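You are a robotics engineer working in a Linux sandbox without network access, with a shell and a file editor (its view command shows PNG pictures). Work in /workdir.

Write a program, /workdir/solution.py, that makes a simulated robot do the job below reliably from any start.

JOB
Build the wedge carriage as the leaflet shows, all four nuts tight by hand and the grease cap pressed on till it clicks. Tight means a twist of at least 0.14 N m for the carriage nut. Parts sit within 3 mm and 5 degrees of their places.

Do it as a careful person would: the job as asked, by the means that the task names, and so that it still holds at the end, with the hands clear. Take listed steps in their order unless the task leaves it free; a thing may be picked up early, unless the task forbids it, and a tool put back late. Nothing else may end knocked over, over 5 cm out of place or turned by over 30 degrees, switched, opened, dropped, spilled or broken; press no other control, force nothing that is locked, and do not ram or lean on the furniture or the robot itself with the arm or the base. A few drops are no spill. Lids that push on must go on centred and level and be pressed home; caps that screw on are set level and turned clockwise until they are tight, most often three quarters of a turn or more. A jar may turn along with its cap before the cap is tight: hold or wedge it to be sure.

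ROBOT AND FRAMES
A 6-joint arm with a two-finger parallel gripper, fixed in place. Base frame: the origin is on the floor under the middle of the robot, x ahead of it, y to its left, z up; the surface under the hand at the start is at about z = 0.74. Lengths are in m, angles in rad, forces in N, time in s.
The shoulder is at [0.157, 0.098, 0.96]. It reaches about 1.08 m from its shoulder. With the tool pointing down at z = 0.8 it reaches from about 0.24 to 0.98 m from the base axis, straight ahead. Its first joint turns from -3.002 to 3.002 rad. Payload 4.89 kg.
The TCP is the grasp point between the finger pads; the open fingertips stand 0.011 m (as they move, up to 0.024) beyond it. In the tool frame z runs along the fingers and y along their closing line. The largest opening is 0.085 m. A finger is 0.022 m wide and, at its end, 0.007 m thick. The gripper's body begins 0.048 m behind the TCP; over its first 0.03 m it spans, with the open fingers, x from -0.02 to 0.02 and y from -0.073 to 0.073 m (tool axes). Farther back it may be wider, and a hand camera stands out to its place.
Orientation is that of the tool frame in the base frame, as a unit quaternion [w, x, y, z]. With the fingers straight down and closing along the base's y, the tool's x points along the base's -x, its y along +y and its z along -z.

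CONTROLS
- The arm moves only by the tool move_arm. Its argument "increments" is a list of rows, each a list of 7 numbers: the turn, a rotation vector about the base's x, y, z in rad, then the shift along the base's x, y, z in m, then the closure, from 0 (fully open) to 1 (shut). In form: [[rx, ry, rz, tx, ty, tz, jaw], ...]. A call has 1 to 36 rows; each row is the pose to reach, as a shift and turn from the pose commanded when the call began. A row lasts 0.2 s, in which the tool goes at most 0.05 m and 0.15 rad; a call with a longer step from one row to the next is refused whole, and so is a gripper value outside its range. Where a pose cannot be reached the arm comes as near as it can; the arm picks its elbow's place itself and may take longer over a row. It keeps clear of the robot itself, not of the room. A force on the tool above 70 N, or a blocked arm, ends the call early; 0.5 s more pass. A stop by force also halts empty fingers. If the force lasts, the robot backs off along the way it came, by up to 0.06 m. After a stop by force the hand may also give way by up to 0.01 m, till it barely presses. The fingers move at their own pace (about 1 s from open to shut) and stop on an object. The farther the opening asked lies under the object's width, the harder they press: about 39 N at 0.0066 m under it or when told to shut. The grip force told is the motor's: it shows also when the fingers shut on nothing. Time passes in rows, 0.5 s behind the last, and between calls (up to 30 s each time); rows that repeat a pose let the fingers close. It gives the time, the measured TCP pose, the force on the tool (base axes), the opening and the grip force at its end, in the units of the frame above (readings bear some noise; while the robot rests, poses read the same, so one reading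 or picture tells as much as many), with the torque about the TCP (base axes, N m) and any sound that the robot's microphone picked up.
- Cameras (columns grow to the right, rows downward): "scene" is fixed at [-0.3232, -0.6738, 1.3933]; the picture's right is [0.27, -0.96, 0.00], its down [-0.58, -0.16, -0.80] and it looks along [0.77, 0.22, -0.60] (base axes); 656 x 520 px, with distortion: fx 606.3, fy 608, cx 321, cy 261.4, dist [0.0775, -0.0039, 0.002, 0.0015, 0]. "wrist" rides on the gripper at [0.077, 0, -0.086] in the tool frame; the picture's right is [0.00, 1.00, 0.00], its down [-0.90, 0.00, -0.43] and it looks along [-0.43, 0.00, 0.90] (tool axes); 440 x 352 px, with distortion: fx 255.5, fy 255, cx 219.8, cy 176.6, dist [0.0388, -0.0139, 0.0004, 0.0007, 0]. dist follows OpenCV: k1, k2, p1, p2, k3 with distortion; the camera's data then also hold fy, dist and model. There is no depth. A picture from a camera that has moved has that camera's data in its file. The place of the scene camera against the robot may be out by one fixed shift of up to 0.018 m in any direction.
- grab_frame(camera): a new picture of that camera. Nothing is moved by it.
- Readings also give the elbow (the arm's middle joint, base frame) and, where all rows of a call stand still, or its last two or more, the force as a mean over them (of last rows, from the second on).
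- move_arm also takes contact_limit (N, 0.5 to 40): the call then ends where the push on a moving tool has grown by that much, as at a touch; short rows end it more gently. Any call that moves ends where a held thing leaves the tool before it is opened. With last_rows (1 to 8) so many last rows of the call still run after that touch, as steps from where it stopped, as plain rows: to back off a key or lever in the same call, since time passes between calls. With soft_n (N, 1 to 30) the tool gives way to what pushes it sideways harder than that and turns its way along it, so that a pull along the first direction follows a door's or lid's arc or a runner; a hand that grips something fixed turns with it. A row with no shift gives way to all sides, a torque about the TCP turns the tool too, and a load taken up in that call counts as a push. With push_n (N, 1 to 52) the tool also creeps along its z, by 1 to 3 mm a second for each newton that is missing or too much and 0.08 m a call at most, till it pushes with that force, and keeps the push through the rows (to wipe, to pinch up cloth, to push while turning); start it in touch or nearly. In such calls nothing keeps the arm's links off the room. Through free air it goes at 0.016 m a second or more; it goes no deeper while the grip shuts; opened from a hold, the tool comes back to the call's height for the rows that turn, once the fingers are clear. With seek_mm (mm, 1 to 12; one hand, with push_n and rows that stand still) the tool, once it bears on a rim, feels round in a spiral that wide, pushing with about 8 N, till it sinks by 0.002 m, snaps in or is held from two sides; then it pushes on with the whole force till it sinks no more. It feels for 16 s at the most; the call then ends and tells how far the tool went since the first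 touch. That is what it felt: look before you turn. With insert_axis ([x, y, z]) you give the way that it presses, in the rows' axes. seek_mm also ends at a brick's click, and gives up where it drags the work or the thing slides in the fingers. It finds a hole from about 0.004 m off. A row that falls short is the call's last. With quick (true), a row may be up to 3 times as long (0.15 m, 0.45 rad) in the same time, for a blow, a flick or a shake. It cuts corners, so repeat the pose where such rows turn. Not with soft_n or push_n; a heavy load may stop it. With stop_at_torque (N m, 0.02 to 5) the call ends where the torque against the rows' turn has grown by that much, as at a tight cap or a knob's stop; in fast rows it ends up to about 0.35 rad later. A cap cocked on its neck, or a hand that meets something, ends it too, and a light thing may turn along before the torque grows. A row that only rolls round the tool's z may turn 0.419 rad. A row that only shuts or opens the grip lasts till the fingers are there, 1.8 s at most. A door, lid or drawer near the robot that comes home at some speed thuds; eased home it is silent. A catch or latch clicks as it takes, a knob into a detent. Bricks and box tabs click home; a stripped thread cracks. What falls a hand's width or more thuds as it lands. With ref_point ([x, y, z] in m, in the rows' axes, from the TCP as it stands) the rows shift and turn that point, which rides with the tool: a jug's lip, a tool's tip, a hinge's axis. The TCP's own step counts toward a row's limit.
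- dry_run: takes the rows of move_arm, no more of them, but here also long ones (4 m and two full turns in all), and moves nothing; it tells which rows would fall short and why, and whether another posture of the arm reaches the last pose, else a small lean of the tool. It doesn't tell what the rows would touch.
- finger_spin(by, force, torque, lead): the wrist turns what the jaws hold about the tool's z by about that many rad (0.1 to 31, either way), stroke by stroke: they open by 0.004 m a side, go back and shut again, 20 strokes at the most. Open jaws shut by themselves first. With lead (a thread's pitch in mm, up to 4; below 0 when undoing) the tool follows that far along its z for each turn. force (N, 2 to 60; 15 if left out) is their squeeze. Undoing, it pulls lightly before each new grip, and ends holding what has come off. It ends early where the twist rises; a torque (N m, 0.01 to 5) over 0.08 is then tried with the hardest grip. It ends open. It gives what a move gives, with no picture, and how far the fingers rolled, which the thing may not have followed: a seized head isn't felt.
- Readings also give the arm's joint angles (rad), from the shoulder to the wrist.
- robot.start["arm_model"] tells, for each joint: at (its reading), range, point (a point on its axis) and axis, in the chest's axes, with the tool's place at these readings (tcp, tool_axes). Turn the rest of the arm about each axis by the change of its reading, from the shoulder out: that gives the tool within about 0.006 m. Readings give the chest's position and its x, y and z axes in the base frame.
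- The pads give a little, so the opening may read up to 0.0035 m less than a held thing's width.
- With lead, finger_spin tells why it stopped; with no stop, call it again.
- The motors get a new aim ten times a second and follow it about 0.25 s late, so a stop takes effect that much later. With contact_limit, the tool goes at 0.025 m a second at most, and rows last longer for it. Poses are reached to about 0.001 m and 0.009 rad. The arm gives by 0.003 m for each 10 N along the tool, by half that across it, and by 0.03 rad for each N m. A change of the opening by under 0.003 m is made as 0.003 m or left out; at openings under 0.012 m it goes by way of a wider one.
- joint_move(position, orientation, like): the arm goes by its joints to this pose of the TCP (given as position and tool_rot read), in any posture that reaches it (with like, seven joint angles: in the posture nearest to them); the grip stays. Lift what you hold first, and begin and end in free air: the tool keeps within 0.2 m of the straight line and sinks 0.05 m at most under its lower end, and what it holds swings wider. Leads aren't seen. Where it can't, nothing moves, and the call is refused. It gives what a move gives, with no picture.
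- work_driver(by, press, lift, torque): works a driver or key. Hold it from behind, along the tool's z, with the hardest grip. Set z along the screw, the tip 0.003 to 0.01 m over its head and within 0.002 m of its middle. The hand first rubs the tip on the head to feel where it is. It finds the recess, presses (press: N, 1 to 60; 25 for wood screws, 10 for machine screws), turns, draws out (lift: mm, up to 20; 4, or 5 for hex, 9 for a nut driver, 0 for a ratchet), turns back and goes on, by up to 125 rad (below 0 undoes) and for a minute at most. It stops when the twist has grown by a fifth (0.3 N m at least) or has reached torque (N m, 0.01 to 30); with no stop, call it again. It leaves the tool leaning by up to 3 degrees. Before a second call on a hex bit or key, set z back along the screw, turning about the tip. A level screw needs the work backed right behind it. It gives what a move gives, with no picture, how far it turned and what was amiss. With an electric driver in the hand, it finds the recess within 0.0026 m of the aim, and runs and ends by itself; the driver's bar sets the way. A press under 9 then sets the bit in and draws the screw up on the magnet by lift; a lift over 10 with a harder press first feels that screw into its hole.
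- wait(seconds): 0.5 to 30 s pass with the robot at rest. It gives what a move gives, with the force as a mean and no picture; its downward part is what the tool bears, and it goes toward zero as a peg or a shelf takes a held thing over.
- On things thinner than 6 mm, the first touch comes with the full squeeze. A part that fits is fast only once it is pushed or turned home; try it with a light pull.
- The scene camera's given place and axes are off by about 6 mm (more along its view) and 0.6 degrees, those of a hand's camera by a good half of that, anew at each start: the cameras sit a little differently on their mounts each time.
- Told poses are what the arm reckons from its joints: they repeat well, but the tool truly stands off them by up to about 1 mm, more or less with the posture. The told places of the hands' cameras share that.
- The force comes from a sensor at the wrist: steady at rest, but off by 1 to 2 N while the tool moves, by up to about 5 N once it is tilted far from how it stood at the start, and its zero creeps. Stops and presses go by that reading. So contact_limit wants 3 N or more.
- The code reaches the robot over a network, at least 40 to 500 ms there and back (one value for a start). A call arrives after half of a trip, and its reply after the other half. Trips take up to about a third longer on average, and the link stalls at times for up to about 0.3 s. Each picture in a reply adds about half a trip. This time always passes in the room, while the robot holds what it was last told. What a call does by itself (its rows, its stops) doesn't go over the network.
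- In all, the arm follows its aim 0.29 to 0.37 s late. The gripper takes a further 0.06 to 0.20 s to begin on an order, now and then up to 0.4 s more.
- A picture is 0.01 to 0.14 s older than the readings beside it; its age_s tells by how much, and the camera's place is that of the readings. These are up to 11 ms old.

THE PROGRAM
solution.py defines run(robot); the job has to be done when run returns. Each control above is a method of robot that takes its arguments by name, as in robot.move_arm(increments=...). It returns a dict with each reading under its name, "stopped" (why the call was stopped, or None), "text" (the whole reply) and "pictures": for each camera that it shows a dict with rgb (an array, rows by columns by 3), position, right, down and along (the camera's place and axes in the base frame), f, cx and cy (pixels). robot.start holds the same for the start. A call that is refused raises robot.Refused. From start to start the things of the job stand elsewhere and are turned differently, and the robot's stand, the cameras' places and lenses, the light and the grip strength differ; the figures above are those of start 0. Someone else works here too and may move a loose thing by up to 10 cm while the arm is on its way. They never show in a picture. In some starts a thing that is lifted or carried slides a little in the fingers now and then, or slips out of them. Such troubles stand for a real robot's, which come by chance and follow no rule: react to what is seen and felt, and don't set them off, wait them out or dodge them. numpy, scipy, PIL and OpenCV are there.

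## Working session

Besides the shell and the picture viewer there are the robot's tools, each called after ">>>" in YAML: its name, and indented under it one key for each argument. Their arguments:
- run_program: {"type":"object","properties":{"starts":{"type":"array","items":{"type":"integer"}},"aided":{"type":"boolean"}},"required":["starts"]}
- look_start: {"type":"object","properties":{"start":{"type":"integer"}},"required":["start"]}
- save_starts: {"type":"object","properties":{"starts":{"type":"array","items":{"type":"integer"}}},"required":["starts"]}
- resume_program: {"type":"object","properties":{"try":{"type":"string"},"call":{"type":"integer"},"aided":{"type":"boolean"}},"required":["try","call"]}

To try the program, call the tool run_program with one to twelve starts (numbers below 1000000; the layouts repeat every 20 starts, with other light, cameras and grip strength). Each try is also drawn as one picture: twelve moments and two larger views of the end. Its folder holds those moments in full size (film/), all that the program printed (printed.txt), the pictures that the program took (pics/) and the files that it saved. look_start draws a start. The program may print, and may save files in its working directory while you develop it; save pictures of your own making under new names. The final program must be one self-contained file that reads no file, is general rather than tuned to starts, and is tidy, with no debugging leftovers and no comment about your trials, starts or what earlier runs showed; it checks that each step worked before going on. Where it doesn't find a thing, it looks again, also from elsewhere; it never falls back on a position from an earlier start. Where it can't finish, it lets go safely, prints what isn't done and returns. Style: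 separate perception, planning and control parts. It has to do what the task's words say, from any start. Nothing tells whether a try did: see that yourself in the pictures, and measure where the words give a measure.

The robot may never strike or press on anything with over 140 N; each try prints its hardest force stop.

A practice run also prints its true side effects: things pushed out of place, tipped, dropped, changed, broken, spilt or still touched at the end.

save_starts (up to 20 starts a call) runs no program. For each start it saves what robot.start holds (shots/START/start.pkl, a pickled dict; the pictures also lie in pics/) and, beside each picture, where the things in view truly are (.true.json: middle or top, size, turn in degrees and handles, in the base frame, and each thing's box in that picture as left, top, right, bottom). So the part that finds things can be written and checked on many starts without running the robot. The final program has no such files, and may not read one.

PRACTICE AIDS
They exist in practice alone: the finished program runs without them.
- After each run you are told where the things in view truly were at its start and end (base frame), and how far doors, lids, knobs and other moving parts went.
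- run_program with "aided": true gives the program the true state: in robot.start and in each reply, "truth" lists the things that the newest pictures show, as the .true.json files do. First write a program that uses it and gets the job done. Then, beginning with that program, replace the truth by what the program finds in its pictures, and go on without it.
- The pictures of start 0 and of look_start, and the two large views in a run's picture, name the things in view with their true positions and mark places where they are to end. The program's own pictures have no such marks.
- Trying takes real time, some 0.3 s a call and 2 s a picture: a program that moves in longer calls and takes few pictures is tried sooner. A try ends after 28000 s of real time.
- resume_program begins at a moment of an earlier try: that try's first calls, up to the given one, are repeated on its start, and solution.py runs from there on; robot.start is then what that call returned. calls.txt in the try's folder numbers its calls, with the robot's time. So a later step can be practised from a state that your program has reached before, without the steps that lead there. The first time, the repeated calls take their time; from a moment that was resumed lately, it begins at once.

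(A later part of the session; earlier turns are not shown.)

```bash
cd /workdir; cat src/d_plan.py
```

```text
# ======================================================================================
# Planning
# ======================================================================================

ARM_AXIS = np.array([0.06, 0.0, 0.96])
ARM_LENGTH, WRIST_ASIDE, WRIST_OUT, WRIST_BACK = 0.817, 0.1335, 0.1, 0.242
ROLL_LIMIT = 2.97
FULL_OPENING, FINGER_HALF = 0.085, 0.011
RELEASE = 0.01          # by how much the fingers open to let go
LEAST_ROOM = 1.2 * MM
SKIM_PITCH = 0.4        # a flat shim is taken with the pads' corners
TRAVEL_Z = BENCH_Z + STUD_TOP + 13 * MM
POINTING_DOWN = np.diag([-1.0, 1.0, -1.0])


def tool_axes(yaw, lean=(0, 0, 0)):
    """The tool pointing down, its camera behind it as seen along the yaw, and then leant."""
    return turn(lean) @ turn(yaw * UP) @ POINTING_DOWN


def pitched(yaw, pitch):
    """The tool with its fingers tipped forward about their closing line."""
    return tool_axes(yaw, -pitch * heading(yaw + np.pi / 2))


def closing_along(line, pitch):
    """The tool's axes as near to pointing down as this closing line allows, and then tipped about it."""
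    down = unit(line[2] * line - UP)
    return turn(-pitch * line) @ np.c_[np.cross(line, down), line, down]


def outward(place):
    return bearing(np.asarray(place)[:3] - ARM_AXIS)


def polar(distance, direction, z):
    return np.r_[(ARM_AXIS + distance * heading(direction))[:2], z]


# ---- what the arm can reach, and what it would touch ----------------------------------

@dataclass
class Posture:
    spare: float            # the length that the arm has left
    swing: float            # its first joint
    roll: float             # its last joint
    joints: np.ndarray      # points within the wrist's joints and the forearm


def posture(tool):
    wrist = tool[:3, 3] - WRIST_BACK * tool[:3, 2] - ARM_AXIS
    swing = bearing(wrist) - np.arcsin(min(1.0, WRIST_ASIDE / np.hypot(*wrist[:2])))
    aside = heading(swing + np.pi / 2)
    out = unit(np.cross(tool[:3, 2], aside))
    bend = wrist - WRIST_OUT * out
    forearm = bend - WRIST_ASIDE * aside
    return Posture(ARM_LENGTH - np.linalg.norm(forearm), swing, np.arctan2(out @ tool[:3, 1], -out @ tool[:3, 0]),
                   ARM_AXIS + np.array([wrist, bend, forearm, 0.85 * forearm, 0.7 * forearm]))


def reachable(tool):
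    arm = posture(tool)
    return arm.spare > 0.012 and abs(arm.roll) < ROLL_LIMIT and apart(tool[:3, 3], ARM_AXIS) > 0.25


@functools.lru_cache(maxsize=None)
def hand_spheres(opening):
    """Rows of (x, y, z, radius) in the tool's frame: the fingers' skin, links, body and camera."""
    tip, half = finger_reach(opening), opening / 2
    skin = [(x * MM, side * (half + share * np.interp(back, (0, 16, 40), (7, 15, 18)) * MM), tip - back * MM, 0)
            for back in (0, 4, 9, 16, 24, 32, 40) for x in (-11, -5.5, 0, 5.5, 11)
            for share in (0, 0.5, 1) for side in SIDES if back == 0 or share == 1 or abs(x) == 11]
    links = [(0, side * y, z, 0.02) for side in SIDES
             for y, z in ((half + 0.004, tip - 0.052), (half / 2 + 0.03, -0.048), (0.053, -0.064), (0.015, -0.066))]
    body = [(0, 0, -0.1, 0.04), (0, 0, -0.145, 0.045), (0, 0, -0.19, 0.05), (0.082, 0, -0.098, 0.028),
            (0.05, 0, -0.11, 0.025)]
    return np.array(skin + links + body)


def room(obstacles, tool, opening, held=None):
    """How near the arm, and what it holds, come to obstacles; below zero if it can't get there."""
    if not reachable(tool):
        return -1.0
    spheres = hand_spheres(round(opening, 4))
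    skin, rest = spheres[spheres[:, 3] == 0], spheres[spheres[:, 3] > 0]
    gaps = [obstacles.gap(carry(tool, skin[:, :3])),
            obstacles.gap(np.vstack([carry(tool, rest[:, :3]), posture(tool).joints]), np.r_[rest[:, 3], [0.062] * 5])]
    return min(gaps + ([obstacles.gap(held.at(tool).skin)] if held else []))


# ---- ways through the air -------------------------------------------------------------

def lean_and_yaw(tool):
    """The inverse of tool_axes, with the yaw counted on as the last joint has it."""
    lean, arm = turn_between(-UP, tool[:3, 2]), posture(tool)
    return lean, arm.swing - arm.roll + wrap(bearing(-turn(-lean) @ tool[:3, 0]) - arm.swing + arm.roll)


def path(start, end, stride=0.045):
    """Poses from one to the other: round the arm's axis, and never through the last joint's stop."""
    def numbers(tool):
        lean, yaw = lean_and_yaw(tool)
        return np.r_[apart(tool[:3, 3], ARM_AXIS), outward(tool[:3, 3]), tool[2, 3], lean, yaw]

    first, change = numbers(start), numbers(end) - numbers(start)
    length = np.linalg.norm(change[:3] * (1, max(first[0], first[0] + change[0]), 1))
    turning = np.linalg.norm(change[3:6]) + abs(change[6])
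    count = int(max(length / stride, turning / 0.14)) + 1
    steps = (first + change * (k + 1) / count for k in range(count))
    return [make_pose(polar(*n[:3]), tool_axes(n[6], n[3:6])) for n in steps]


def lowest(tool, opening, held=None):
    """The height down to which the fingers and what they hold reach."""
    points = np.vstack([hand_spheres(round(opening, 4))[:, :3]] + ([held.corners] if held else []))
    return carry(tool, points)[:, 2].min()


def raised(tool, opening, held=None, level=TRAVEL_Z):
    """The same pose, high enough for the fingers and what they hold to be over this level."""
    return shifted(tool, UP * max(0.0, level - lowest(tool, opening, held)))


def route(start, goal, opening, obstacles, held=None):
    """Up, across and down: the lowest and straightest way that is clear."""
    def drawn_in(tool, by):
        distance = apart(tool[:3, 3], ARM_AXIS)
        return make_pose(polar(max(distance - by, min(distance, 0.45)), outward(tool[:3, 3]), tool[2, 3]), tool[:3, :3])

    ways = []
    for lift, pull in ((0, 0), (0, 0.06), (0.06, 0.06), (0.03, 0.15), (0.12, 0.15), (0.22, 0.3)):
        over_start, over_goal = (raised(tool, opening, held, TRAVEL_Z + lift) for tool in (start, goal))
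        stops = [over_start, drawn_in(over_start, pull), drawn_in(over_goal, pull), over_goal]
        across = [pose for leg in zip(stops, stops[1:]) for pose in path(*leg, 0.028 if held else 0.045)]
        clearance = min(room(obstacles, pose, opening, held) for pose in across)
        ways.append((clearance, path(start, over_start, 0.03) + across + path(over_goal, goal, 0.03)))
        if clearance > 0.01:
            break
    return max(ways, key=lambda way: way[0])[1]


# ---- where to look from ---------------------------------------------------------------

def view_of(target, turned, distance, obstacles):
    """A pose that shows a point from about this side and distance, or None."""
    direction = outward(target)
    for back, lean, extra in itertools.product((0, 0.04), (0, 0.2, 0.4, 0.6), (0, 0.4, -0.4)):
        axes = tool_axes(direction + turned + extra, -lean * heading(direction + np.pi / 2))
        tool = make_pose(target - (distance + back) * axes[:, 2], axes)
        if room(obstacles, tool, FULL_OPENING) > 0.012:
            return tool
    return None


def views_of(target, turns, distance, obstacles):
    views = (view_of(target, turned, distance, obstacles) for turned in turns)
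    return [view for view in views if view is not None]


def sweep(distance, direction, spread, z, turned):
    """Poses along an arc round the arm's axis."""
    count = int(2 * abs(spread) * distance / 0.12) + 2
    return [make_pose(polar(distance, angle, z), tool_axes(angle + turned))
            for angle in direction + np.linspace(-spread, spread, count)]


def search_places(layout, first):
    """Places all over the bench, ever farther from the first."""
    points = [point for point in layout.bench.places(8).reshape(-1, 3)
              if layout.bench.inland(point) > 0.03 and 0.35 < apart(point, ARM_AXIS) < 0.95]
    return spread_out([first, *sorted(points, key=lambda point: apart(point, first))], 0.16, 24)


def spread_out(points, distance, most):
    """The first of these points that aren't close to an earlier one."""
    chosen, points = [], np.reshape(points, (-1, 3))
    while len(points) and len(chosen) < most:
        chosen.append(points[0])
        points = points[np.linalg.norm((points - points[0])[:, :2], axis=1) > distance]
    return chosen


def calibration_views(plate):
    """Views of the plate that differ in height, turn and lean."""
    middle = carry(plate.pose, (0, 0.02, PLATE_TOP))
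    views = []
    for height, turned, pitch, roll, aside in (
            (0.17, -1.4, 0, 0, 0), (0.09, -1.4, 0, 0, 0.06), (0.09, 0, 0, 0, -0.06), (0.15, 0, 0, 0.5, 0),
            (0.15, 0, 0.45, 0, 0), (0.15, 0, 0, -0.5, 0), (0.15, 0, -0.3, 0, 0), (0.17, 0, 0, 0, 0),
            (0.09, 0, 0, 0, 0.06), (0.09, 1.4, 0, 0, -0.06), (0.17, 1.4, 0, 0, 0), (0.17, 2.6, 0, 0, 0)):
        yaw = outward(middle) + turned
        left = heading(yaw + np.pi / 2)
        axes = tool_axes(yaw, roll * heading(yaw) - pitch * left)
        views.append(make_pose(middle - height * axes[:, 2] + aside * left, axes))
    return views


# ---- taking a part squarely, and putting it in ----------------------------------------

@dataclass
class Grasp:
    tool: np.ndarray
    width: float
    opening: float          # on the way in
    merit: float
    skims: bool = False     # the fingertips are to touch what the part lies on

    def before(self, height):
        """The tool's pose this much higher on its way in, which is as steep as the pads allow."""
        line = self.tool[:3, 1]
        return shifted(self.tool, height * (UP - line[2] * line) / (1 - line[2] ** 2))


def grasp_of(point, axes, width, obstacles, aside=0.0, depth=0.0):
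    """The grasp that has a point of the part at this place on the pads, or None if there is no room."""
    tool = make_pose(point - axes @ (aside, 0, finger_reach(width) - depth), axes)
    if room(obstacles, tool, width) < LEAST_ROOM:
        return None
    gap, play = max((min(room(obstacles, tool, width + 2 * play), play, 6 * MM), play)
                    for play in (7 * MM, 4 * MM, 2.5 * MM))
    grasp = Grasp(tool, width, width + 2 * play, gap - 0.5 * MM * abs(posture(tool).roll))
    gaps = [gap] + [room(obstacles, grasp.before(height), grasp.opening) for height in (0.008, 0.02)]
    return grasp if min(gaps) > LEAST_ROOM else None


def square_grasp(thing, slot, layout):
    """The best grasp of an upright part that lets it be put in its slot, or None."""
    kind, obstacles = thing.kind, Obstacles(layout.solids(thing))
    step = np.pi if kind.is_bar else np.pi / 3 if kind is NUT else np.pi / 12
    for tips in kind.tips if thing.upright else ():
        skims = kind in THIN and tips > 0
        pitches = (SKIM_PITCH, -SKIM_PITCH) if skims and kind.is_bar else (0.0,)
        grasps = []
        for yaw, along, pitch in itertools.product(np.arange(0, 2 * np.pi - 1e-6, step), kind.holds, pitches):
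            axes = thing.pose[:3, :3] @ pitched(yaw, pitch)
            point = carry(thing.pose, (along, 0, tips))
            grasp = grasp_of(point, axes, kind.width, obstacles, FINGER_HALF * np.sign(pitch))
            if grasp:
                grasps.append(replace(grasp, merit=grasp.merit - 0.3 * abs(along), skims=skims))
        for grasp in sorted(grasps, key=lambda grasp: -grasp.merit):
            if fitting(slot, thing.at(inverse(grasp.tool)), layout) is not None:
                return grasp
    return None


def squared(pose):
    """A bar's pose in the hand once the pads have lined it up."""
    across = np.array([0.0, np.sign(pose[1, 1]), 0.0])
    along = unit(pose[:3, 0] * (1, 0, 1))
    return make_pose(pose[:3, 3], np.c_[along, across, np.cross(along, across)])


def roomiest(tools, opening, short, layout):
    obstacles = Obstacles(layout.solids())
    rated = [(min(room(obstacles, shifted(tool, short * UP), opening), 8 * MM) - MM * abs(posture(tool).roll), tool)
             for tool in tools]
    merit, tool = max(rated, key=lambda item: item[0])
    return tool if merit > -0.005 else None


def fitting(slot, held, layout):
    """The tool's pose that has the held part on its seat, or None."""
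    step = slot.kind.period if slot.kind.is_bar else np.pi / 2
    across = 0.0 if slot.kind.is_bar else bearing(inverse(held.pose)[:, 0])
    tools = [layout.plate.pose @ slot.pose @ flat_pose(0, 0, 0, yaw - across) @ inverse(held.pose)
             for yaw in np.arange(0, 2 * np.pi - 1e-6, step)]
    return roomiest(tools, slot.kind.width + 8 * MM, slot.short, layout)


def lies_in(thing, slot, layout):
    """Whether a part is in its slot, so that it needs a press at the most."""
    seat = layout.plate.pose @ slot.pose
    skew = wrap(bearing(thing.pose[:, 0]) - bearing(seat[:, 0]), np.pi) * slot.kind.is_bar
    proud = thing.pose[2, 3] - seat[2, 3] - slot.short * (slot.kind in PUSH_FITS)
    return thing.upright and apart(thing.pose[:, 3], seat[:, 3]) < 2.5 * MM and abs(skew) < 3 * DEG and proud < 2 * MM


def on_stud(thing, layout):
    return thing.middle[2] < layout.plate.pose[2, 3] + STUD_TOP + thing.kind.height / 2 and any(
        apart(thing.middle, carry(layout.plate.pose, (*stud, 0))) < 3 * MM for stud in STUDS)


def pressing(slot, layout):
    """The tool's pose that has the fingertips on the seated part, or None."""
    kind, seat = slot.kind, layout.plate.pose @ slot.pose
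    place = carry(seat, (0, 0, kind.height + finger_reach(kind.straddle)))
    tools = [make_pose(place, tool_axes(bearing(seat[:, 0]) + k * np.pi / 2)) for k in range(4)]
    return roomiest(tools, kind.straddle, MM, layout)


# ---- putting right a part that lies badly ---------------------------------------------

LEANS = np.array([(pitch, roll, 0) for pitch in range(-60, 61, 5) for roll in range(-55, 56, 5)
                  if np.hypot(pitch, roll) <= 60]) * DEG
UPS = Rotation.from_rotvec(LEANS).apply(-UP)    # the ways in which the hand can lean: up, in its frame


@dataclass
class Tipping:
    """How the hand leans to set a part down."""
    merit: float
    up: np.ndarray          # in the tool's frame
    height: float           # of the TCP over the bench
    slack: float            # by how much lower the hand could go


@functools.lru_cache(maxsize=None)
def hand_heights(width):
    """For each lean, how high over the bench the TCP has to stay while the fingers let go."""
    spheres = np.vstack([hand_spheres(opening) for opening in (width, width + RELEASE)])
    margins = spheres[:, 3] + np.where(spheres[:, 3] > 0, 9 * MM, 0.8 * MM)
    return (margins - UPS @ spheres[:, :3].T).max(1)


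def tipping(held, width, upside_down=False):
    """The lean that leaves the held part upright; failing that, one that is upside down on its side."""
    kind = held.kind
    touching, least = -(UPS @ held.corners.T).min(1), hand_heights(round(width, 4))
    fall = np.maximum(least - touching, 0)
    rise = UPS @ held.pose[:3, 2]
    tilt = np.arccos(np.clip(abs(rise) if kind.reversible else rise, -1, 1))
    gain = np.select([fall > (0 if kind in PUSH_FITS else 6 * MM), tilt <= kind.steady, upside_down & (rise > -0.3)],
                     [-1, 1, 0.5])
    merit = gain - 0.002 * np.minimum(tilt / kind.steady, 2) - 0.002 * np.linalg.norm(LEANS, axis=1) - 0.3 * fall
    best = merit.argmax()
    return Tipping(merit[best], UPS[best], (touching + fall)[best], np.clip(touching - least, 0, 4 * MM)[best])


def free_spots(layout, part, near):
    """Bare places for a part on the bench within easy reach, the handiest first."""
    view, radius = layout.bench, 0.07 if part.kind.is_bar else 0.02
    points = view.places(3)
    wood = view.mean("wood", view.footprint([ring(radius + 0.015, 0)], 0) == 0)[::3, ::3]
    distance = np.linalg.norm((points - ARM_AXIS)[..., :2], axis=-1)
    points = points[(wood > 0.75) & (distance > 0.42) & (distance < 0.82)] * (1, 1, 0) + BENCH_Z * UP
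    free = np.min([solid.distances(points + 5 * MM * UP) for solid in layout.solids(part)[1:]], 0)
    order = np.argsort(0.08 * np.linalg.norm(points - near, axis=1) - np.minimum(free, radius + 0.05))
    return spread_out(points[order[(free[order] > 0.02) & (free[order] < 0.2)]], 0.04, 8)


def setting_down(held, width, lean, spots, obstacles):
    """The pose toward which the tool sinks, with this lean, to leave the held part at a free spot; or None."""
    leaning = turn(turn_between(POINTING_DOWN @ lean.up, UP)) @ POINTING_DOWN
    for spot in spots:
        rated = []
        for yaw in outward(spot) + np.arange(-150, 151, 30) * DEG:
            axes = turn(yaw * UP) @ leaning
            tool = make_pose(spot - np.r_[(axes @ held.middle)[:2], -lean.height], axes)
            gap = min(room(obstacles, shifted(tool, 0.6 * MM * UP), opening, held)
                      for opening in (width, width + RELEASE))
            rated.append((min(gap, 0.02) - MM * abs(posture(tool).roll), gap, tool))
        _, gap, tool = max(rated, key=lambda item: item[0])
        if gap > 0.008:
            return shifted(tool, -lean.slack * UP)
    return None


def pinches(thing):
    """(point, line, width, merit) for the ways in which the fingers can close on a part."""
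    kind, (along, across, axis) = thing.kind, thing.pose[:3, :3].T
    upper = unit(across * across[2] if kind.is_bar else UP - axis[2] * axis) * max(kind.width / 2 - 8 * MM, 0)
    if kind.is_bar:
        ways = [(thing.middle + hold * along + extra, line, width, -0.1 * abs(hold)) for hold in kind.holds
                for line, width, extra in ((across, kind.width, 0), (axis, kind.height, upper))]
    else:
        level = across if thing.upright or kind is NUT else unit(np.cross(axis, UP))
        heights = {DOWEL: (14 * MM, 9 * MM, 19 * MM), BUSH: (19 * MM,)}.get(kind, (kind.height / 2,))
        ways = [(thing.middle + upper, axis, kind.height, -MM)]
        for step, height in itertools.product(range(12), heights):
            skew = abs(wrap(step * 15 * DEG, 60 * DEG)) * (kind is NUT)
            width = kind.width * np.cos(30 * DEG - skew) / np.cos(30 * DEG)
            ways.append((carry(thing.pose, (0, 0, height)), turn(step * 15 * DEG * axis) @ level, width, -MM * skew))
    return [(point, side * line, width, merit - 0.004 * abs(line[2]))
            for point, line, width, merit in ways for side in SIDES if abs(line[2]) < 0.75]


def regrasp(thing, layout):
    """(grasp, pose for setting down) that leave a part upright and handy, or else closer to that; or None."""
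    obstacles, itself = Obstacles(layout.solids(thing)), Obstacles(thing.solids)
    asides = (0,) if thing.kind.is_bar else (0, -4 * MM, 4 * MM, -7.5 * MM, 7.5 * MM)
    options = []
    for (point, line, width, merit), pitch in itertools.product(pinches(thing), np.arange(-60, 61, 10) * DEG):
        axes = closing_along(line, pitch)
        for aside, depth in itertools.product(asides, (MM, 3 * MM, 5 * MM, 9 * MM)) if axes[2, 2] < -0.49 else ():
            tool = make_pose(point - axes @ (aside, 0, finger_reach(width) - depth), axes)
            held = thing.at(inverse(tool))
            lean = tipping(held, width, thing.pose[2, 2] < -0.5)
            grip = min(depth, FINGER_HALF - abs(aside), 5 * MM) - 0.002 * abs(pitch)
            options.append((lean.merit + merit + grip, (point, axes, width, obstacles, aside, depth), held, lean))

    best, spots = None, free_spots(layout, thing, thing.middle)
    for promise, hold, held, lean in sorted(options, key=lambda option: -option[0]):
        if promise < -0.5 or best and promise + 6 * MM < best[0]:
            break
        grasp = grasp_of(*hold)
        if grasp and (not best or promise + grasp.merit > best[0]) and room(itself, grasp.tool, grasp.opening) > MM:
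            landing = setting_down(held, grasp.width, lean, spots, obstacles)
            if landing is not None:
                best = promise + grasp.merit, grasp, landing
    return best and best[1:]


def pushing(thing, way, stroke, obstacles):
    """(opening, start, end) for pushing a part this way with the fingers behind it; or None."""
    itself, corners = Obstacles(thing.solids), thing.corners
    broadside = thing.kind.is_bar and abs(way @ thing.pose[:3, 0]) < 0.5
    opening = 0.05 if broadside else 0.0
    heights = np.arange(corners[:, 2].min() + min(3 * MM, thing.kind.height / 2), corners[:, 2].max(), 5 * MM)
    for height, lean, skew, side in itertools.product(heights, np.arange(0, 56, 5) * DEG, (0, 0.2, -0.2), SIDES):
        axes = pitched(bearing(-side * way) + skew, side * lean)
        tips = block(2 * FINGER_HALF, opening + 14 * MM, finger_reach(opening), finger_reach(opening)) @ axes.T
        start = make_pose(np.r_[thing.middle[:2] - tips.mean(0)[:2], height - tips[:, 2].min()], axes)
        start = shifted(start, way * (((corners - start[:3, 3]) @ way).min() - (tips @ way).max() - 4 * MM))
        start = shifted(start, -way * np.tan(lean) * (corners[:, 2].max() - height))
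        steps = [shifted(start, share * stroke * way) for share in (0, 0.25, 0.5, 0.75, 1)]
        if room(itself, start, opening) > 2 * MM and all(room(obstacles, step, opening) > 2 * MM for step in steps):
            return opening, start, steps[-1]
    return None


def nudging(thing, layout):
    """The push that brings a part to where it lies freest and within reach, or None."""
    obstacles, skin = Obstacles(layout.solids(thing)), thing.skin + 2 * MM * UP

    def handiness(shift):
        return min(obstacles.gap(skin + shift), 0.02) - max(apart(thing.middle + shift, ARM_AXIS) - 0.8, 0)

    options = []
    least, inland = min(obstacles.gap(skin) - MM, 2 * MM), min(layout.bench.inland(thing.middle), 0.05)
    for yaw in bearing(thing.pose[:, 0]) + np.arange(0, 360, 90 if thing.kind.is_bar else 30) * DEG:
        for stroke in np.arange(0.01, 0.125, 0.01):
            shift = stroke * heading(yaw)
            if obstacles.gap(skin + shift) < least or layout.bench.inland(thing.middle + shift) < inland:
                break
            options.append((handiness(shift) - 0.05 * stroke, heading(yaw), stroke + 6 * MM))
    plans = (pushing(thing, way, stroke, obstacles)
             for merit, way, stroke in sorted(options, key=lambda option: -option[0]) if merit > handiness(0) + MM)
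    return next(filter(None, plans), None)
```

```bash
cd /workdir; cat src/e_arm.py src/z_dev.py x3.py
```

```text
# ======================================================================================
# Control
# ======================================================================================

STIFFNESS = 2600        # N/m, along the tool
TOLD_MOUNT = make_pose((0.077, 0, -0.0855), Rotation.from_matrix(
    np.array([[0, 1, 0], [-0.9026, 0, -0.4304], [-0.4304, 0, 0.9026]]).T).as_matrix())


class Setback(Exception):
    """A step didn't work."""


class Slip(Setback):
    def __init__(self, part):
        super().__init__(f"the {part.kind.name} has slipped out of the fingers")
        self.part = part


class Missing(Setback):
    """A part isn't anywhere to be seen."""


class Arm:
    """The robot's controls, in terms of poses."""

    def __init__(self, robot):
        self.robot = robot
        self.reading = robot.start
        self.opening = self.width
        self.mount = TOLD_MOUNT
        self.aim = self.pose
        self.held = None        # the part between the fingers, in the tool's frame

    @property
    def pose(self):
        w, x, y, z = self.reading["tool_rot"]
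        return make_pose(self.reading["position"], Rotation.from_quat([x, y, z, w]).as_matrix())

    @property
    def width(self):
        return self.reading["width"]

    @property
    def force(self):
        return np.array(self.reading["contact_force"])

    def follow(self, poses, **options):
        """Goes through poses; tells why it was stopped, if it was."""
        closure = float(np.clip(1 - self.opening / FULL_OPENING, 0, 1))
        for first in range(0, len(poses), 36):
            some, start = poses[first:first + 36], self.aim
            rows = [[*turn_of(pose[:3, :3] @ start[:3, :3].T).tolist(), *(pose - start)[:3, 3].tolist(), closure]
                    for pose in some]
            self.reading = self.robot.move_arm(increments=rows, **options)
            self._track(start, some)
            note("     move", len(rows), options, self.reading["stopped"], "F", self.force, "w", self.width, "off", np.round(difference(self.pose, some[-1]) * 1000, 1), extra_text(self.reading))  #dev
            self._check_grip()
            if self.reading["stopped"]:
                break
        return self.reading["stopped"]

    def _check_grip(self):
        """The opening tells whether the part is still there, unless it is too thin for that."""
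        gone = self.width < self.opening + 1.5 * MM if self.opening else "left the tool" in self.reading["text"]
        if self.held and gone:
            part, self.held = self.held.at(self.pose), None
            raise Slip(part)

    def _track(self, start, poses):
        """Keeps up with the pose that the robot counts the next move from."""
        self.aim = poses[-1]
        if self.reading["stopped"]:
            self.aim = min(poses, key=lambda pose: np.linalg.norm((pose - self.pose)[:3, 3])).copy()
            self.aim[2, 3] = self.pose[2, 3]
        error = difference(self.pose, self.aim)
        if "is now the measured one" in self.reading["text"]:
            self.aim = self.pose
        elif np.linalg.norm(error[:3]) > 2.5 * MM or np.linalg.norm(error[3:]) > 0.03:
            self.aim = shifted(self.pose, -UP * self.force[2] / STIFFNESS * (self.force[2] > 3))
        elif np.linalg.norm(self.force) < 8 and np.linalg.norm((start - self.aim)[:3, 3]) > 0.02:
            self.aim = nudged(self.aim, 0.3 * error)

    def go(self, pose, stride=0.045, **options):
        return self.follow(path(self.aim, pose, stride), **options)

    def feel(self, pose, force=5, stride=2 * MM):
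        """Moves slowly till it is there or touches something; tells whether it touched."""
        return self.go(pose, stride, contact_limit=force) is not None

    def is_at(self, pose):
        return np.linalg.norm((self.pose - pose)[:3, 3]) < 2.5 * MM

    def rise(self, by):
        self.go(shifted(self.aim, by * UP), 0.01)

    def push(self, force, **options):
        self.follow([self.aim] * (2 if options else 15), push_n=force, **options)
        self.aim = shifted(self.pose, -UP * self.force[2] / STIFFNESS)

    def grip(self, opening):
        self.opening = opening
        self.follow([self.aim])

    def spin(self, way, torque, lead):
        """Screws what is between the fingers on (1) or off (-1); tells whether it got tight."""
        self.reading = self.robot.finger_spin(by=31 * way, torque=torque, lead=lead * way)
        self.aim, self.opening, self.held = self.pose, self.width, None
        note("     spin", self.reading["stopped"], self.reading["fingers rolled"], "w", self.width, "z", self.pose[2, 3], extra_text(self.reading))  #dev
        return "twist at the wrist rose" in self.reading["text"]

    def look(self):
        shot = self.robot.grab_frame(camera="wrist")["pictures"]["wrist"]
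        camera = Rotation.from_matrix(np.c_[shot["right"], shot["down"], shot["along"]]).as_matrix()
        tool = make_pose(self.reading["position"], camera @ TOLD_MOUNT[:3, :3].T)
        keep(shot, tool, self.mount, self.width)  #dev
        return Picture(shot, tool, self.mount, self.width)


# ---- dev only
import pickle, os, glob, time
np.set_printoptions(precision=4, suppress=True, linewidth=200)
cv2.setNumThreads(1)
DEV = dict(pics=0, job=None, t0=time.time())
KINDS = {k.name: k for k in (PLATE, BOARD, LEAFLET, PAD, DOWEL, SHIM, SPACER, KEEPER, WASHER, NUT, BUSH, CAP)}
RESUME = os.environ.get("RESUME") or (open("/workdir/resume.txt").read().strip() if os.path.exists("/workdir/resume.txt") else "")


def note(*items):
    job = DEV["job"]
    if job is None:
        print(*items)
        return
    with open("notes.txt", "a") as f:
        print(f"[{job.arm.reading['time']:.0f}s p{DEV['pics']}]", *items, file=f)


def brief(F):
    return ' '.join(f"{t.worth:.2f}@{t.tilt/DEG:.0f}({t.middle[0]:.4f},{t.middle[1]:.4f},{t.middle[2]:.4f})" for t in F[:4])


def truth_of(kind, place, half):
    seen = {}
    for truth in DEV.get("truths", [])[-3:]:
        for t in (truth.get('things', []) if isinstance(truth, dict) else truth or []):
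            at = t["centre"]
            if kind.name in t["name"] and apart(at, place) < 1.3 * half:
                seen[tuple(np.round(at, 3))] = f"({at[0]:.4f},{at[1]:.4f},{at[2]:.4f})@{t['tilt']}"
    return "TRUE " + " ".join(seen.values()) if DEV.get("truths") else ""


def describe(thing, grasp, landing):
    held = thing.at(inverse(grasp.tool))
    return (f"w{grasp.width * 1000:.0f} open{grasp.opening * 1000:.0f} lean{np.arccos(-grasp.tool[2, 2]) / DEG:.0f} roll{np.arcsin(grasp.tool[2, 1]) / DEG:.0f} mid{np.round(held.middle * 1000)} "
            f"-> lean{np.arccos(-landing[2, 2]) / DEG:.0f} roll{np.arcsin(landing[2, 1]) / DEG:.0f} tilt{held.at(landing).tilt / DEG:.0f} low{(held.at(landing).corners[:, 2].min() - BENCH_Z) * 1000:.1f} at{np.round(landing[:2, 3], 3)}")


def extra_text(reading):
    skip = ('time', 'position', 'tool_rot', 'contact_force', 'moment', 'width', 'finger_force', 'joint', 'elbow', 'chest', 'truth', 'mean force', 'stopped', 'stops so far', 'fingers rolled', 'strokes')
    return [l for l in reading['text'].split('\n') if l and not l.startswith(skip)] or ''


def keep(shot, tool, mount, width):
    os.makedirs("kept", exist_ok=True)
    pickle.dump((shot, tool, mount, width), open(f"kept/{DEV['pics']}.pkl", "wb"))
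    job = DEV["job"]
    if job and job.layout.bench:
        state = freeze(job)
        del state["bench"]
        state["truth"] = DEV.get("truths", [None])[-1]
        pickle.dump(state, open(f"kept/{DEV['pics']}.state", "wb"))
    DEV["pics"] += 1


def freeze(job):
    l, a = job.layout, job.arm
    pack = lambda t: t and (t.kind.name, t.pose, t.worth)
    return dict(time=a.reading["time"], mount=a.mount, aim=a.aim, opening=a.opening, fixed=[pack(t) for t in (l.plate, l.board, l.leaflet)],
                loose=[pack(t) for t in l.loose], filled=[SLOTS.index(s) for s in l.filled], bench=l.bench.__dict__)


def thaw(state, l):
    unpack = lambda t: t and Thing(KINDS[t[0]], t[1], t[2])
    l.plate, l.board, l.leaflet = map(unpack, state["fixed"])
    l.loose, l.filled = list(map(unpack, state["loose"])), (SLOTS[:state["filled"]] if isinstance(state["filled"], int) else [SLOTS[i] for i in state["filled"]])
    l.bench = TopView.__new__(TopView)
    l.bench.__dict__ = state["bench"]
    return l


def checkpoint(job):
    n = len(job.layout.filled)
    note(f"SLOT {n} {SLOTS[n].kind.name} real {time.time() - DEV['t0']:.0f} cpu {time.process_time():.0f}")
    pickle.dump(freeze(job), open(f"state{n}.pkl", "wb"))


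def restore(job):
    DEV["job"] = job
    robot = job.arm.robot
    if "truth" in robot.start:
        class Spy:
            def __getattr__(self, name):
                return getattr(robot, name)

            def grab_frame(self, **kw):
                reply = robot.grab_frame(**kw)
                DEV.setdefault("truths", []).append(reply.get("truth"))
                return reply
        job.arm.robot = Spy()
    if job.arm.robot.start["time"] > 1:
        states = [pickle.load(open(f, "rb")) for f in glob.glob(f"/workdir/{RESUME}/state*.pkl")]
        state = min(states, key=lambda s: abs(s["time"] - job.arm.robot.start["time"]))
        thaw(state, job.layout)
        job.arm.mount, job.arm.aim, job.arm.opening = state["mount"], state["aim"], state["opening"]


# ---- drop test harness
DROPS = {PAD: 1, DOWEL: 1, SHIM: 1, SPACER: 1, KEEPER: 1, WASHER: 0.6, NUT: 3, BUSH: 2, CAP: 2}
NUTS = 1


class Lost(Exception):
    pass


class DropJob(Job):
    def line_up(self, slot, offset):
        arm = self.arm
        left = self.drops.setdefault(slot, int(DROPS[slot.kind] + self.rng.random()))
        seat = fitting(slot, arm.held, self.layout)
        if left and seat is not None:
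            self.drops[slot] -= 1
            goal = raised(shifted(seat, (slot.mouth - slot.seat + 5 * MM) * UP), arm.opening, arm.held)
            poses = route(arm.aim, goal, arm.opening, self.obstacles(), arm.held)
            cut = int(self.rng.integers(1, len(poses)))
            arm.follow(poses[:cut])
            for _ in range(10):
                lean = self.rng.uniform(-1, 1, 3) * (0.9, 0.9, 0) * (self.rng.random() < 0.75)
                tilted = raised(make_pose(arm.aim[:3, 3], turn(lean) @ arm.aim[:3, :3]), arm.opening, arm.held)
                if np.linalg.norm(lean) < 1 and room(self.obstacles(), tilted, 0.05, arm.held) > 0.008:
                    self.travel(tilted)
                    break
            step = (poses[min(cut, len(poses) - 1)] - poses[cut - 1])[:3, 3] * (1, 1, 0)
            rows = [shifted(arm.aim, k * step * 0.6) for k in (1, 2, 3)]
            if min(room(self.obstacles(), row, 0.05, arm.held) for row in rows) < 0.005:
                rows = [arm.aim]
            part, arm.held = arm.held, None
            arm.opening = min(arm.width + 0.03, 0.085)
            arm.follow(rows)
            note("DROP", slot.kind.name, brief([part.at(arm.pose)]))
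            self.scans = 0
            raise Slip(part.at(arm.pose))
        return super().line_up(slot, offset)

    def search(self, slot, place, guess=None):
        self.scans += not guess
        if self.scans > 14:
            raise Lost()
        return super().search(slot, place, guess)

    def build(self):
        self.drops, self.scans = {}, 0
        self.rng = np.random.default_rng(int(self.arm.robot.start["pictures"]["wrist"]["rgb"].sum()) if self.arm.robot.start["time"] < 1 else 1)
        if not self.layout.bench:
            self.persist(self.prepare, tries=3)
        failed = False
        for n, slot in list(enumerate(SLOTS))[len(self.layout.filled):]:
            if slot.kind is NUT and n >= 14 + NUTS or failed and slot.kind not in (BUSH, CAP):
                continue
            self.scans = 0
            note(f"SLOT {n} {slot.kind.name} real {time.time() - DEV['t0']:.0f} cpu {time.process_time():.0f}")
            state = freeze(self)
            pickle.dump(state, open(f"state{n}.pkl", "wb"))
            try:
                done = self.persist(self.fill, slot, tries=8 + int(DROPS[slot.kind]))
            except Lost:
                done = False
            if not done:
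                note("FAILED", n, slot.kind.name)
                failed, self.trail, self.tried = slot.kind not in (DOWEL, NUT) or failed, None, []


def run(robot):
    job = DropJob(robot)
    restore(job)
    job.build()
    job.persist(job.retire, tries=3)
```

```bash
cd /workdir; cat src/f_job.py
```

```text
# ======================================================================================
# The job
# ======================================================================================

HIGH_Z, SURVEY_Z = BENCH_Z + 0.3, BENCH_Z + 0.21
SQUEEZE = 7 * MM
SURE = 2.0              # the worth of a part that the robot has put somewhere itself
PRESS_FORCE, NUT_TORQUE, NUT_LEAD = 50, 0.25, 1.5
SEARCH = np.array([(0, 0), (0, 0), (0.7, 0), (-0.7, 0), (0, 0.7), (0, -0.7),
                   (1, 1), (-1, -1), (1, -1), (-1, 1), (0, 1.8), (0, -1.8)]) * MM


class Job:
    def __init__(self, robot):
        self.arm = Arm(robot)
        self.layout = Layout()
        self.reference = None       # the held part as the camera last showed it
        self.trail = None           # where the part in work was, if the robot has lost track of it
        self.tried = []             # the places from which a part was to be taken for the slot in work

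    # ---- moving and looking -----------------------------------------------------------

    def obstacles(self):
        return Obstacles(self.layout.solids())

    def travel(self, goal):
        arm = self.arm
        stopped = arm.follow(route(arm.aim, goal, arm.opening, self.obstacles(), arm.held))
        if not stopped and not arm.is_at(goal):
            stopped = arm.go(goal)
        if stopped:
            raise Setback(f"the arm was stopped on its way: {stopped}")

    def rise(self):
        arm = self.arm
        arm.go(raised(arm.aim, arm.opening, arm.held), 0.015)

    def look_from(self, poses):
        pictures = []
        for pose in poses:
            if not self.arm.held:
                self.arm.opening = FULL_OPENING
            self.travel(pose)
            picture = self.arm.look()
            pictures.append(picture.without([self.arm.held.at(picture.tool).corners] if self.arm.held else []))
        return pictures

    def look_at(self, place, distance, turns=(-1.2, 0, 1.2)):
        views = views_of(place, turns, distance, self.obstacles())
        if views and posture(self.arm.aim).roll < 0:
            views.reverse()
        return self.look_from(views)

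    def clear_views(self, poses):
        obstacles = self.obstacles()
        return [pose for pose in poses if room(obstacles, pose, FULL_OPENING) > 0.02]

    # ---- getting to know the bench ----------------------------------------------------

    def find_plate(self):
        """Looks down from high up, to one side and the other, till the plate shows."""
        self.arm.go(shifted(self.arm.aim, UP * max(0.0, HIGH_Z - self.arm.aim[2, 3])))
        first = outward(self.arm.aim[:3, 3])
        toward = -np.sign(first + 0.6)
        for distance, step in itertools.product((0.5, 0.7), (0, 1, 2, -1, 3, -2, 4)):
            direction = first + 0.4 * toward * step
            pictures = self.look_from([make_pose(polar(distance, direction, HIGH_Z), tool_axes(direction))])
            self.layout.plate = Sight(pictures, polar(distance, direction, 0), 0.45, 0.0015).plate()
            if self.layout.plate:
                return
        raise Setback("the carriage plate wasn't found")

    def find_leaflet(self):
        """It stands tall, so it is looked for from over its top."""
        direction, pictures = outward(self.layout.plate.middle), []
        for distance, spread, turned in ((0.8, 0.4, 1.57), (0.66, -0.7, 0.0), (0.8, 0.9, -1.57)):
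            pictures += self.look_from(sweep(distance, direction, spread, HIGH_Z, turned))
            self.layout.leaflet = Sight(pictures, polar(0.8, direction, 0), 0.6, 0.0015).leaflet()
            if self.layout.leaflet:
                return
        raise Setback("the leaflet wasn't found")

    def calibrate(self):
        plate = self.layout.plate
        pictures = self.look_from(self.clear_views(calibration_views(plate)))
        mount, pose, match = fit_mount(plate.pose, pictures)
        note("calibrated", len(pictures), mount[:3, 3], pose[:3, 3], bearing(pose[:, 0]) / DEG, round(match, 2))  #dev
        if match < 0.6:
            raise Setback("the pictures of the plate don't agree")
        self.arm.mount, plate.pose = mount, flat_pose(*pose[:2, 3], BENCH_Z, bearing(pose[:, 0]))

    def gauge(self):
        """Touches the plate, so that heights on it are known as the arm reads them."""
        arm, plate = self.arm, self.layout.plate
        tool = make_pose(carry(plate.pose, (0, 0, PLATE_TOP + finger_reach(0))), tool_axes(outward(plate.middle)))
        arm.opening = 0.0
        self.travel(shifted(tool, 0.06 * UP))
        if arm.feel(shifted(tool, 6 * MM * UP), 5, 5 * MM) or not arm.feel(shifted(tool, -4 * MM * UP)):
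            raise Setback("the plate's top isn't at the height that the pictures show")
        plate.pose[2, 3] += (arm.pose - tool)[2, 3]
        note("gauged", plate.pose[2, 3])  #dev
        self.rise()

    def survey(self, other_way=False):
        direction, turned = outward(self.layout.plate.middle), -1.57 if other_way else 1.57
        poses = sweep(0.55, direction, 1.1, SURVEY_Z, turned)
        for pose in sweep(0.8, direction, -0.9, SURVEY_Z, -turned):
            poses += self.clear_views([pose, shifted(pose, (HIGH_Z - SURVEY_Z) * UP)])[:1]
        pictures = self.look_from(self.clear_views(poses))
        Sight(pictures, polar(0.55, direction, 0), 0.72, 0.0015).take_stock(self.layout)

    def check_plate(self, picture):
        """Whether the plate still is where it was; if not, it is found again."""
        layout, plate = self.layout, self.layout.plate
        covers = [thing.corners for thing in layout.fitted + [self.arm.held.at(picture.tool)]]
        fit = fit_shape(PLATE.faces, plate.pose, [picture.without(covers)], (0.002, 0.002, 0, 0, 0, 0.01), (4, 2, 1.5))
        note("   plate", np.round(difference(fit.pose, plate.pose)[[0, 1, 5]] * 1000, 2), round(fit.match, 2), fit.points)  #dev
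        if fit.points < 40 or fit.match > 0.4 and apart(fit.pose[:, 3], plate.pose[:, 3]) < 1.5 * MM:
            return True
        pictures = self.look_at(plate.middle, 0.19)
        found = Sight(pictures, plate.middle, 0.35, 0.0015).plate() or plate
        fit = fit_shape(PLATE.faces, found.pose, pictures, (0.004, 0.004, 0.001, 0, 0, 0.03))
        note("   plate again", np.round(difference(fit.pose, plate.pose)[[0, 1, 5]] * 1000, 2), round(fit.match, 2), fit.points)  #dev
        if fit.match < 0.4:
            raise Setback("the plate isn't where it was")
        plate.pose = flat_pose(*fit.pose[:2, 3], plate.pose[2, 3], bearing(fit.pose[:, 0]))
        return False

    # ---- finding a part ---------------------------------------------------------------

    def search(self, slot, place, guess=None):
        """Parts for a slot that new pictures show: close round a guess, or else widely round a place."""
        kind, seat = slot.kind, self.layout.plate.pose @ slot.pose
        place = place if guess else np.r_[place[:2], BENCH_Z]
        distance, half, cell = (0.19, 0.22, 0.0012) if not guess else \
            (0.08, 0.11, 0.0007) if kind.is_bar else (0.06, 0.055, 0.0007)
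        hints = [guess] if guess else []
        if apart(place, seat[:, 3]) < half / 2:
            hints += [Thing(kind, shifted(seat, height * UP)) for height in (0, slot.short)]
        found = Sight(self.look_at(place, distance), place, half, cell).find(kind, self.layout, hints)
        note("  search", kind.name, distance, brief(found), truth_of(kind, place, half))  #dev
        return [thing for thing in found[:3] if thing.worth > (0.55 if guess else 0.4)]

    def guesses(self, slot):
        """Whatever may be a loose part for this slot: what is known, then what more looking turns up."""
        kind, layout = slot.kind, self.layout
        if self.trail is not None:
            for place in search_places(layout, self.trail)[:6]:
                yield from self.search(slot, place)
        for surveys in range(3):
            if surveys:
                self.survey(other_way=surveys == 1)
            for guess in layout.known(kind):
                layout.loose.remove(guess)
                yield guess
                yield from self.search(slot, guess.middle)
        for place in search_places(layout, layout.plate.middle):
            yield from self.search(slot, place)

    def locate(self, slot):
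        """A loose part for this slot, seen from close by. A find that led nowhere is trusted less each time."""
        for guess in self.guesses(slot):
            for thing in self.search(slot, guess.middle, guess):
                if thing.worth - 0.04 * self.tries_at(thing) > 0.55:
                    self.layout.loose.append(thing)
                    self.trail, self.tried = None, self.tried + [thing.middle]
                    return thing
        self.tried = []
        raise Missing(f"no {slot.kind.name} was found")

    def tries_at(self, thing):
        return sum(apart(thing.middle, place) < 5 * MM for place in self.tried)

    # ---- taking it --------------------------------------------------------------------

    def close_on(self, thing, grasp):
        """Puts the fingers round a part and shuts them; gives the part in the tool's frame."""
        arm = self.arm
        clear = grasp.before(thing.corners[:, 2].max() + 8 * MM - lowest(grasp.tool, grasp.opening))
        arm.opening = grasp.opening
        self.travel(raised(clear, grasp.opening))
        arm.grip(grasp.opening)
        if not arm.feel(clear, 6, 5 * MM):
            arm.feel(grasp.before(-3 * MM), 4) if grasp.skims else arm.feel(grasp.tool, 6, 3 * MM)
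        note("  reached", np.round(difference(arm.pose, grasp.tool) * 1000, 1), arm.force, "skims", grasp.skims, "opening", grasp.opening)  #dev
        if not arm.is_at(grasp.tool):
            raise Setback(f"the fingers met something beside the {thing.kind.name}")
        arm.grip(max(grasp.width - SQUEEZE, 0.0))
        held = thing.at(inverse(arm.pose))
        if thing.kind.is_bar and abs(held.pose[1, 1]) > 0.9:
            held.pose = squared(held.pose)
        held.pose[1, 3] -= held.middle[1]
        return held

    def pick(self, thing, grasp, square=False):
        arm = self.arm
        held = self.close_on(thing, grasp)
        sound = -4.5 * MM < arm.width - grasp.width < 2.5 * MM
        note("  closed", arm.width, "of", grasp.width)  #dev
        if sound and square:
            picture = arm.look()
            self.reference = held_fit(held, picture)
            shift = image_shift(held, self.reference.pose, picture)
            sound = self.reference.match > 0.4 and shift < 5
            note("  picked", thing.kind.name, "w", arm.width, "at", np.round(thing.at(inverse(arm.pose)).middle * 1000, 2), "fit", np.round(difference(self.reference.pose, held.pose) * 1000, 1), round(self.reference.match, 2), self.reference.points, "shift", round(shift, 1))  #dev
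        if not sound:
            arm.grip(grasp.opening)
            raise Setback(f"the {thing.kind.name} isn't between the fingers as it should be")
        self.layout.loose.remove(thing)
        arm.held = held
        self.rise()

    def check_slide(self, picture):
        """Whether the held part still sits as it did. A bar's new pose is taken over."""
        held, before = self.arm.held, Thing(self.arm.held.kind, self.reference.pose)
        fit = slid_fit(before, picture)
        shift = image_shift(before, fit.pose, picture)
        note("   slide", np.round(difference(fit.pose, before.pose) * 1000, 1), round(fit.match, 2), "shift", round(shift, 1))  #dev
        if fit.match < 0.45 if held.kind.is_bar else fit.match > 0.6 and shift > 3:
            raise Setback(f"the {held.kind.name} has shifted in the fingers")
        if shift < 1.5 or not held.kind.is_bar:
            return True
        held.pose, self.reference = fit.pose @ inverse(before.pose) @ held.pose, fit
        return False

    def let_go(self):
        arm = self.arm
        arm.held = None
        arm.grip(arm.width + RELEASE)
        arm.go(shifted(arm.aim, -0.02 * arm.aim[:3, 2]), 0.01)
        self.rise()

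    def set_down(self, landing):
        arm = self.arm
        self.travel(raised(landing, arm.opening, arm.held))
        if not arm.feel(shifted(landing, 12 * MM * UP), 5, 5 * MM):
            arm.feel(landing)
        note("  set down", np.round(difference(arm.pose, landing) * 1000, 1), arm.force, brief([arm.held.at(arm.pose)]))  #dev
        self.layout.loose.append(Thing(arm.held.kind, arm.pose @ arm.held.pose, SURE))
        self.let_go()

    def nudge(self, thing, opening, start, end):
        arm, stroke = self.arm, (end - start)[:3, 3]
        arm.opening = opening
        self.travel(raised(start, opening))
        arm.grip(opening)
        arm.feel(start, 6, 4 * MM)
        if not arm.is_at(start):
            raise Setback(f"the fingers met something behind the {thing.kind.name}")
        arm.follow([shifted(arm.aim, share * stroke) for share in np.linspace(0, 1, 25)], contact_limit=12)
        thing.pose, thing.worth = shifted(thing.pose, (arm.aim - start)[:3, 3]), SURE
        arm.go(shifted(arm.aim, -4 * MM * unit(stroke)))
        self.rise()

    def put_right(self, thing):
        """Leaves a part that can't be taken squarely in a better place or attitude."""
        plan = regrasp(thing, self.layout)
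        push = None if plan and self.tries_at(thing) < 3 else nudging(thing, self.layout)
        note("  rearrange", thing.kind.name, plan and describe(thing, *plan), push and ("push", push[0], push[1][2, 2], (push[2] - push[1])[:3, 3]))  #dev
        if push:
            self.nudge(thing, *push)
        elif plan:
            self.pick(thing, plan[0])
            self.set_down(plan[1])
        else:
            thing.worth = 0.0
            raise Setback(f"the {thing.kind.name} can't be taken where it lies")

    def fetch(self, slot):
        """Takes a part for this slot squarely; tells False if there is one in the slot already."""
        for _ in range(6):
            thing = self.locate(slot)
            if slot.kind is not NUT and lies_in(thing, slot, self.layout):
                self.layout.loose.remove(thing)
                return False
            grasp = square_grasp(thing, slot, self.layout)
            if grasp and slot.kind is NUT and on_stud(thing, self.layout):
                self.unscrew(thing, grasp)
            elif grasp and (self.tries_at(thing) < 3 or not nudging(thing, self.layout)):
                self.pick(thing, grasp, square=True)
                return True
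            else:
                self.put_right(thing)
        raise Setback(f"the {slot.kind.name} couldn't be put right")

    # ---- putting it in ----------------------------------------------------------------

    def over_seat(self, slot):
        """How far the held part is over its seat."""
        return (self.arm.pose @ self.arm.held.pose - self.layout.plate.pose @ slot.pose)[2, 3]

    def line_up(self, slot, offset):
        """Brings the held part just over its mouth, and gives the tool's pose for its seat."""
        arm = self.arm
        for _ in range(4):
            seat = fitting(slot, arm.held, self.layout)
            if seat is None:
                break
            seat = shifted(seat, self.layout.plate.pose[:3, :2] @ offset)
            over = shifted(seat, (slot.mouth - slot.seat + 5 * MM) * UP)
            if np.linalg.norm(difference(over, arm.aim)[[0, 1, 3, 4, 5]] * (1, 1, 0.1, 0.1, 0.1)) > 6 * MM:
                self.travel(raised(over, arm.opening, arm.held))
            touched = arm.feel(over, 5, 5 * MM)
            picture = arm.look()
            if self.check_slide(picture) and self.check_plate(picture) and not touched:
                return seat
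            arm.rise(6 * MM)
        raise Setback(f"the {slot.kind.name} couldn't be lined up")

    def insert(self, slot):
        arm, kind = self.arm, slot.kind
        inside = slot.mouth - slot.seat - 3 * MM
        last = slot.short - (0 if kind in THIN else 2 * MM)
        for count, offset in enumerate(SEARCH if kind.is_bar else np.zeros((3, 2))):
            seat = self.line_up(slot, offset)
            goal = shifted(seat, last * UP)
            touched = arm.feel(shifted(seat, max(inside - MM, last) * UP), 4)
            note("   entering", np.round(offset * 1000, 1), touched, round(self.over_seat(slot) * 1000, 1), "inside", inside * 1000, arm.force)  #dev
            if kind is NUT and touched:
                return
            if touched and not kind.is_bar and self.over_seat(slot) > inside:
                arm.push(12, seek_mm=2 + count)
                note("   sought", round(self.over_seat(slot) * 1000, 1), np.round(difference(arm.pose, seat) * 1000, 1))  #dev
                goal[:2, 3] = arm.aim[:2, 3]
            if self.over_seat(slot) < inside and (not kind.is_bar or self.check_slide(arm.look())):
                for force in (6, 10):
                    if self.over_seat(slot) > slot.short + MM:
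                        arm.feel(goal, force, 3 * MM)
                note("   down", round(self.over_seat(slot) * 1000, 1), arm.force)  #dev
                if self.over_seat(slot) < max(slot.short + 3 * MM, inside - 0.01):
                    return
            arm.rise(inside + 0.011 - self.over_seat(slot))
        raise Setback(f"the {kind.name} didn't go in")

    def screw_on(self):
        arm = self.arm
        self.trail = arm.held.at(arm.pose).middle
        if not any(arm.spin(1, NUT_TORQUE, NUT_LEAD) for _ in range(5)):
            raise Setback("the nut didn't get tight")
        if arm.width < NUT.width + 5 * MM:
            raise Setback("the nut came off its stud")

    def unscrew(self, nut, grasp):
        """Takes a nut off its stud and leaves it on the bench."""
        arm = self.arm
        held = self.close_on(nut, grasp)
        for _ in range(4):
            arm.spin(-1, 3 * NUT_TORQUE, NUT_LEAD)
            if arm.width < NUT.width + 3 * MM:
                break
        else:
            raise Setback("the nut didn't come off")
        self.layout.loose.remove(nut)
        arm.grip(NUT.width - SQUEEZE)
        arm.held = held
        self.free_hand()

    def proud(self, slot):
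        """How far the part under the fingertips stands over its seat."""
        top = self.layout.plate.pose[2, 3] + slot.seat + slot.kind.height
        return self.arm.pose[2, 3] - finger_reach(self.arm.width) - top

    def seat(self, slot):
        """Feels whether the part is home, and presses a push fit there."""
        arm, kind = self.arm, slot.kind
        tool = pressing(slot, self.layout)
        if tool is None:
            raise Setback(f"the fingers can't get at the {kind.name}")
        arm.opening = kind.straddle
        self.travel(raised(tool, kind.straddle))
        arm.grip(kind.straddle)
        near = shifted(tool, (slot.short * (kind in PUSH_FITS) + 5 * MM) * UP)
        touched = arm.feel(near, 5, 5 * MM) or arm.feel(shifted(tool, -5 * MM * UP))
        note("   touch", touched, round(self.proud(slot) * 1000, 2), arm.force)  #dev
        if touched and kind in PUSH_FITS and self.proud(slot) < slot.mouth - slot.seat - 2 * MM:
            for force in (PRESS_FORCE, PRESS_FORCE + 2):
                arm.push(force)
                note("   pressed", round(self.proud(slot) * 1000, 2), arm.force)  #dev
                if self.proud(slot) < 0.8 * MM:
                    break
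        if not touched or abs(self.proud(slot)) > 1.2 * MM:
            raise Setback(f"the {kind.name} isn't home")

    def fill(self, slot):
        layout = self.layout
        if self.fetch(slot):
            self.insert(slot)
            if slot.kind is NUT:
                self.screw_on()
            self.let_go()
        self.trail = carry(layout.plate.pose, slot.pose[:3, 3])
        self.seat(slot)
        layout.filled.append(slot)
        self.trail, self.tried = None, []

    # ---- the whole of it --------------------------------------------------------------

    def free_hand(self):
        """Leaves the hand empty and up; what it holds goes on the bench."""
        arm = self.arm
        self.rise()
        if arm.held:
            spots = free_spots(self.layout, arm.held, arm.pose[:3, 3])
            landing = setting_down(arm.held, arm.width, tipping(arm.held, arm.width), spots, self.obstacles())
            if landing is None:
                raise Setback(f"there is no free place for the {arm.held.kind.name}")
            self.set_down(landing)

    def persist(self, step, *arguments, tries=12):
        """Tries a step again and again, each time with the hand free; tells whether it worked."""
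        while tries > 0:
            try:
                self.free_hand()
                step(*arguments)
                return True
            except (Setback, self.arm.robot.Refused) as setback:
                print(setback)
                note("SETBACK", setback)  #dev
                tries -= 6 if isinstance(setback, Missing) else 1
                if isinstance(setback, Slip):
                    self.trail = setback.part.middle
        return False

    def prepare(self):
        self.find_plate()
        self.find_leaflet()
        self.calibrate()
        self.gauge()
        self.survey()

    def retire(self):
        self.arm.go(raised(self.arm.aim, self.arm.opening, level=TRAVEL_Z + 0.06))

    def build(self):
        """Fills the slots in the leaflet's order, as far as it can."""
        if self.layout.bench or self.persist(self.prepare, tries=3):
            for slot in SLOTS[len(self.layout.filled):]:
                checkpoint(self)  #dev
                if not self.persist(self.fill, slot):
                    break


def run(robot):
    job = Job(robot)
    restore(job)  #dev
    try:
        job.build()
    finally:
        job.persist(job.retire, tries=3)
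    left = [slot.kind.name for slot in SLOTS if slot not in job.layout.filled]
    print("Not done: " + ", ".join(left) if left else "The wedge carriage is built.")
```

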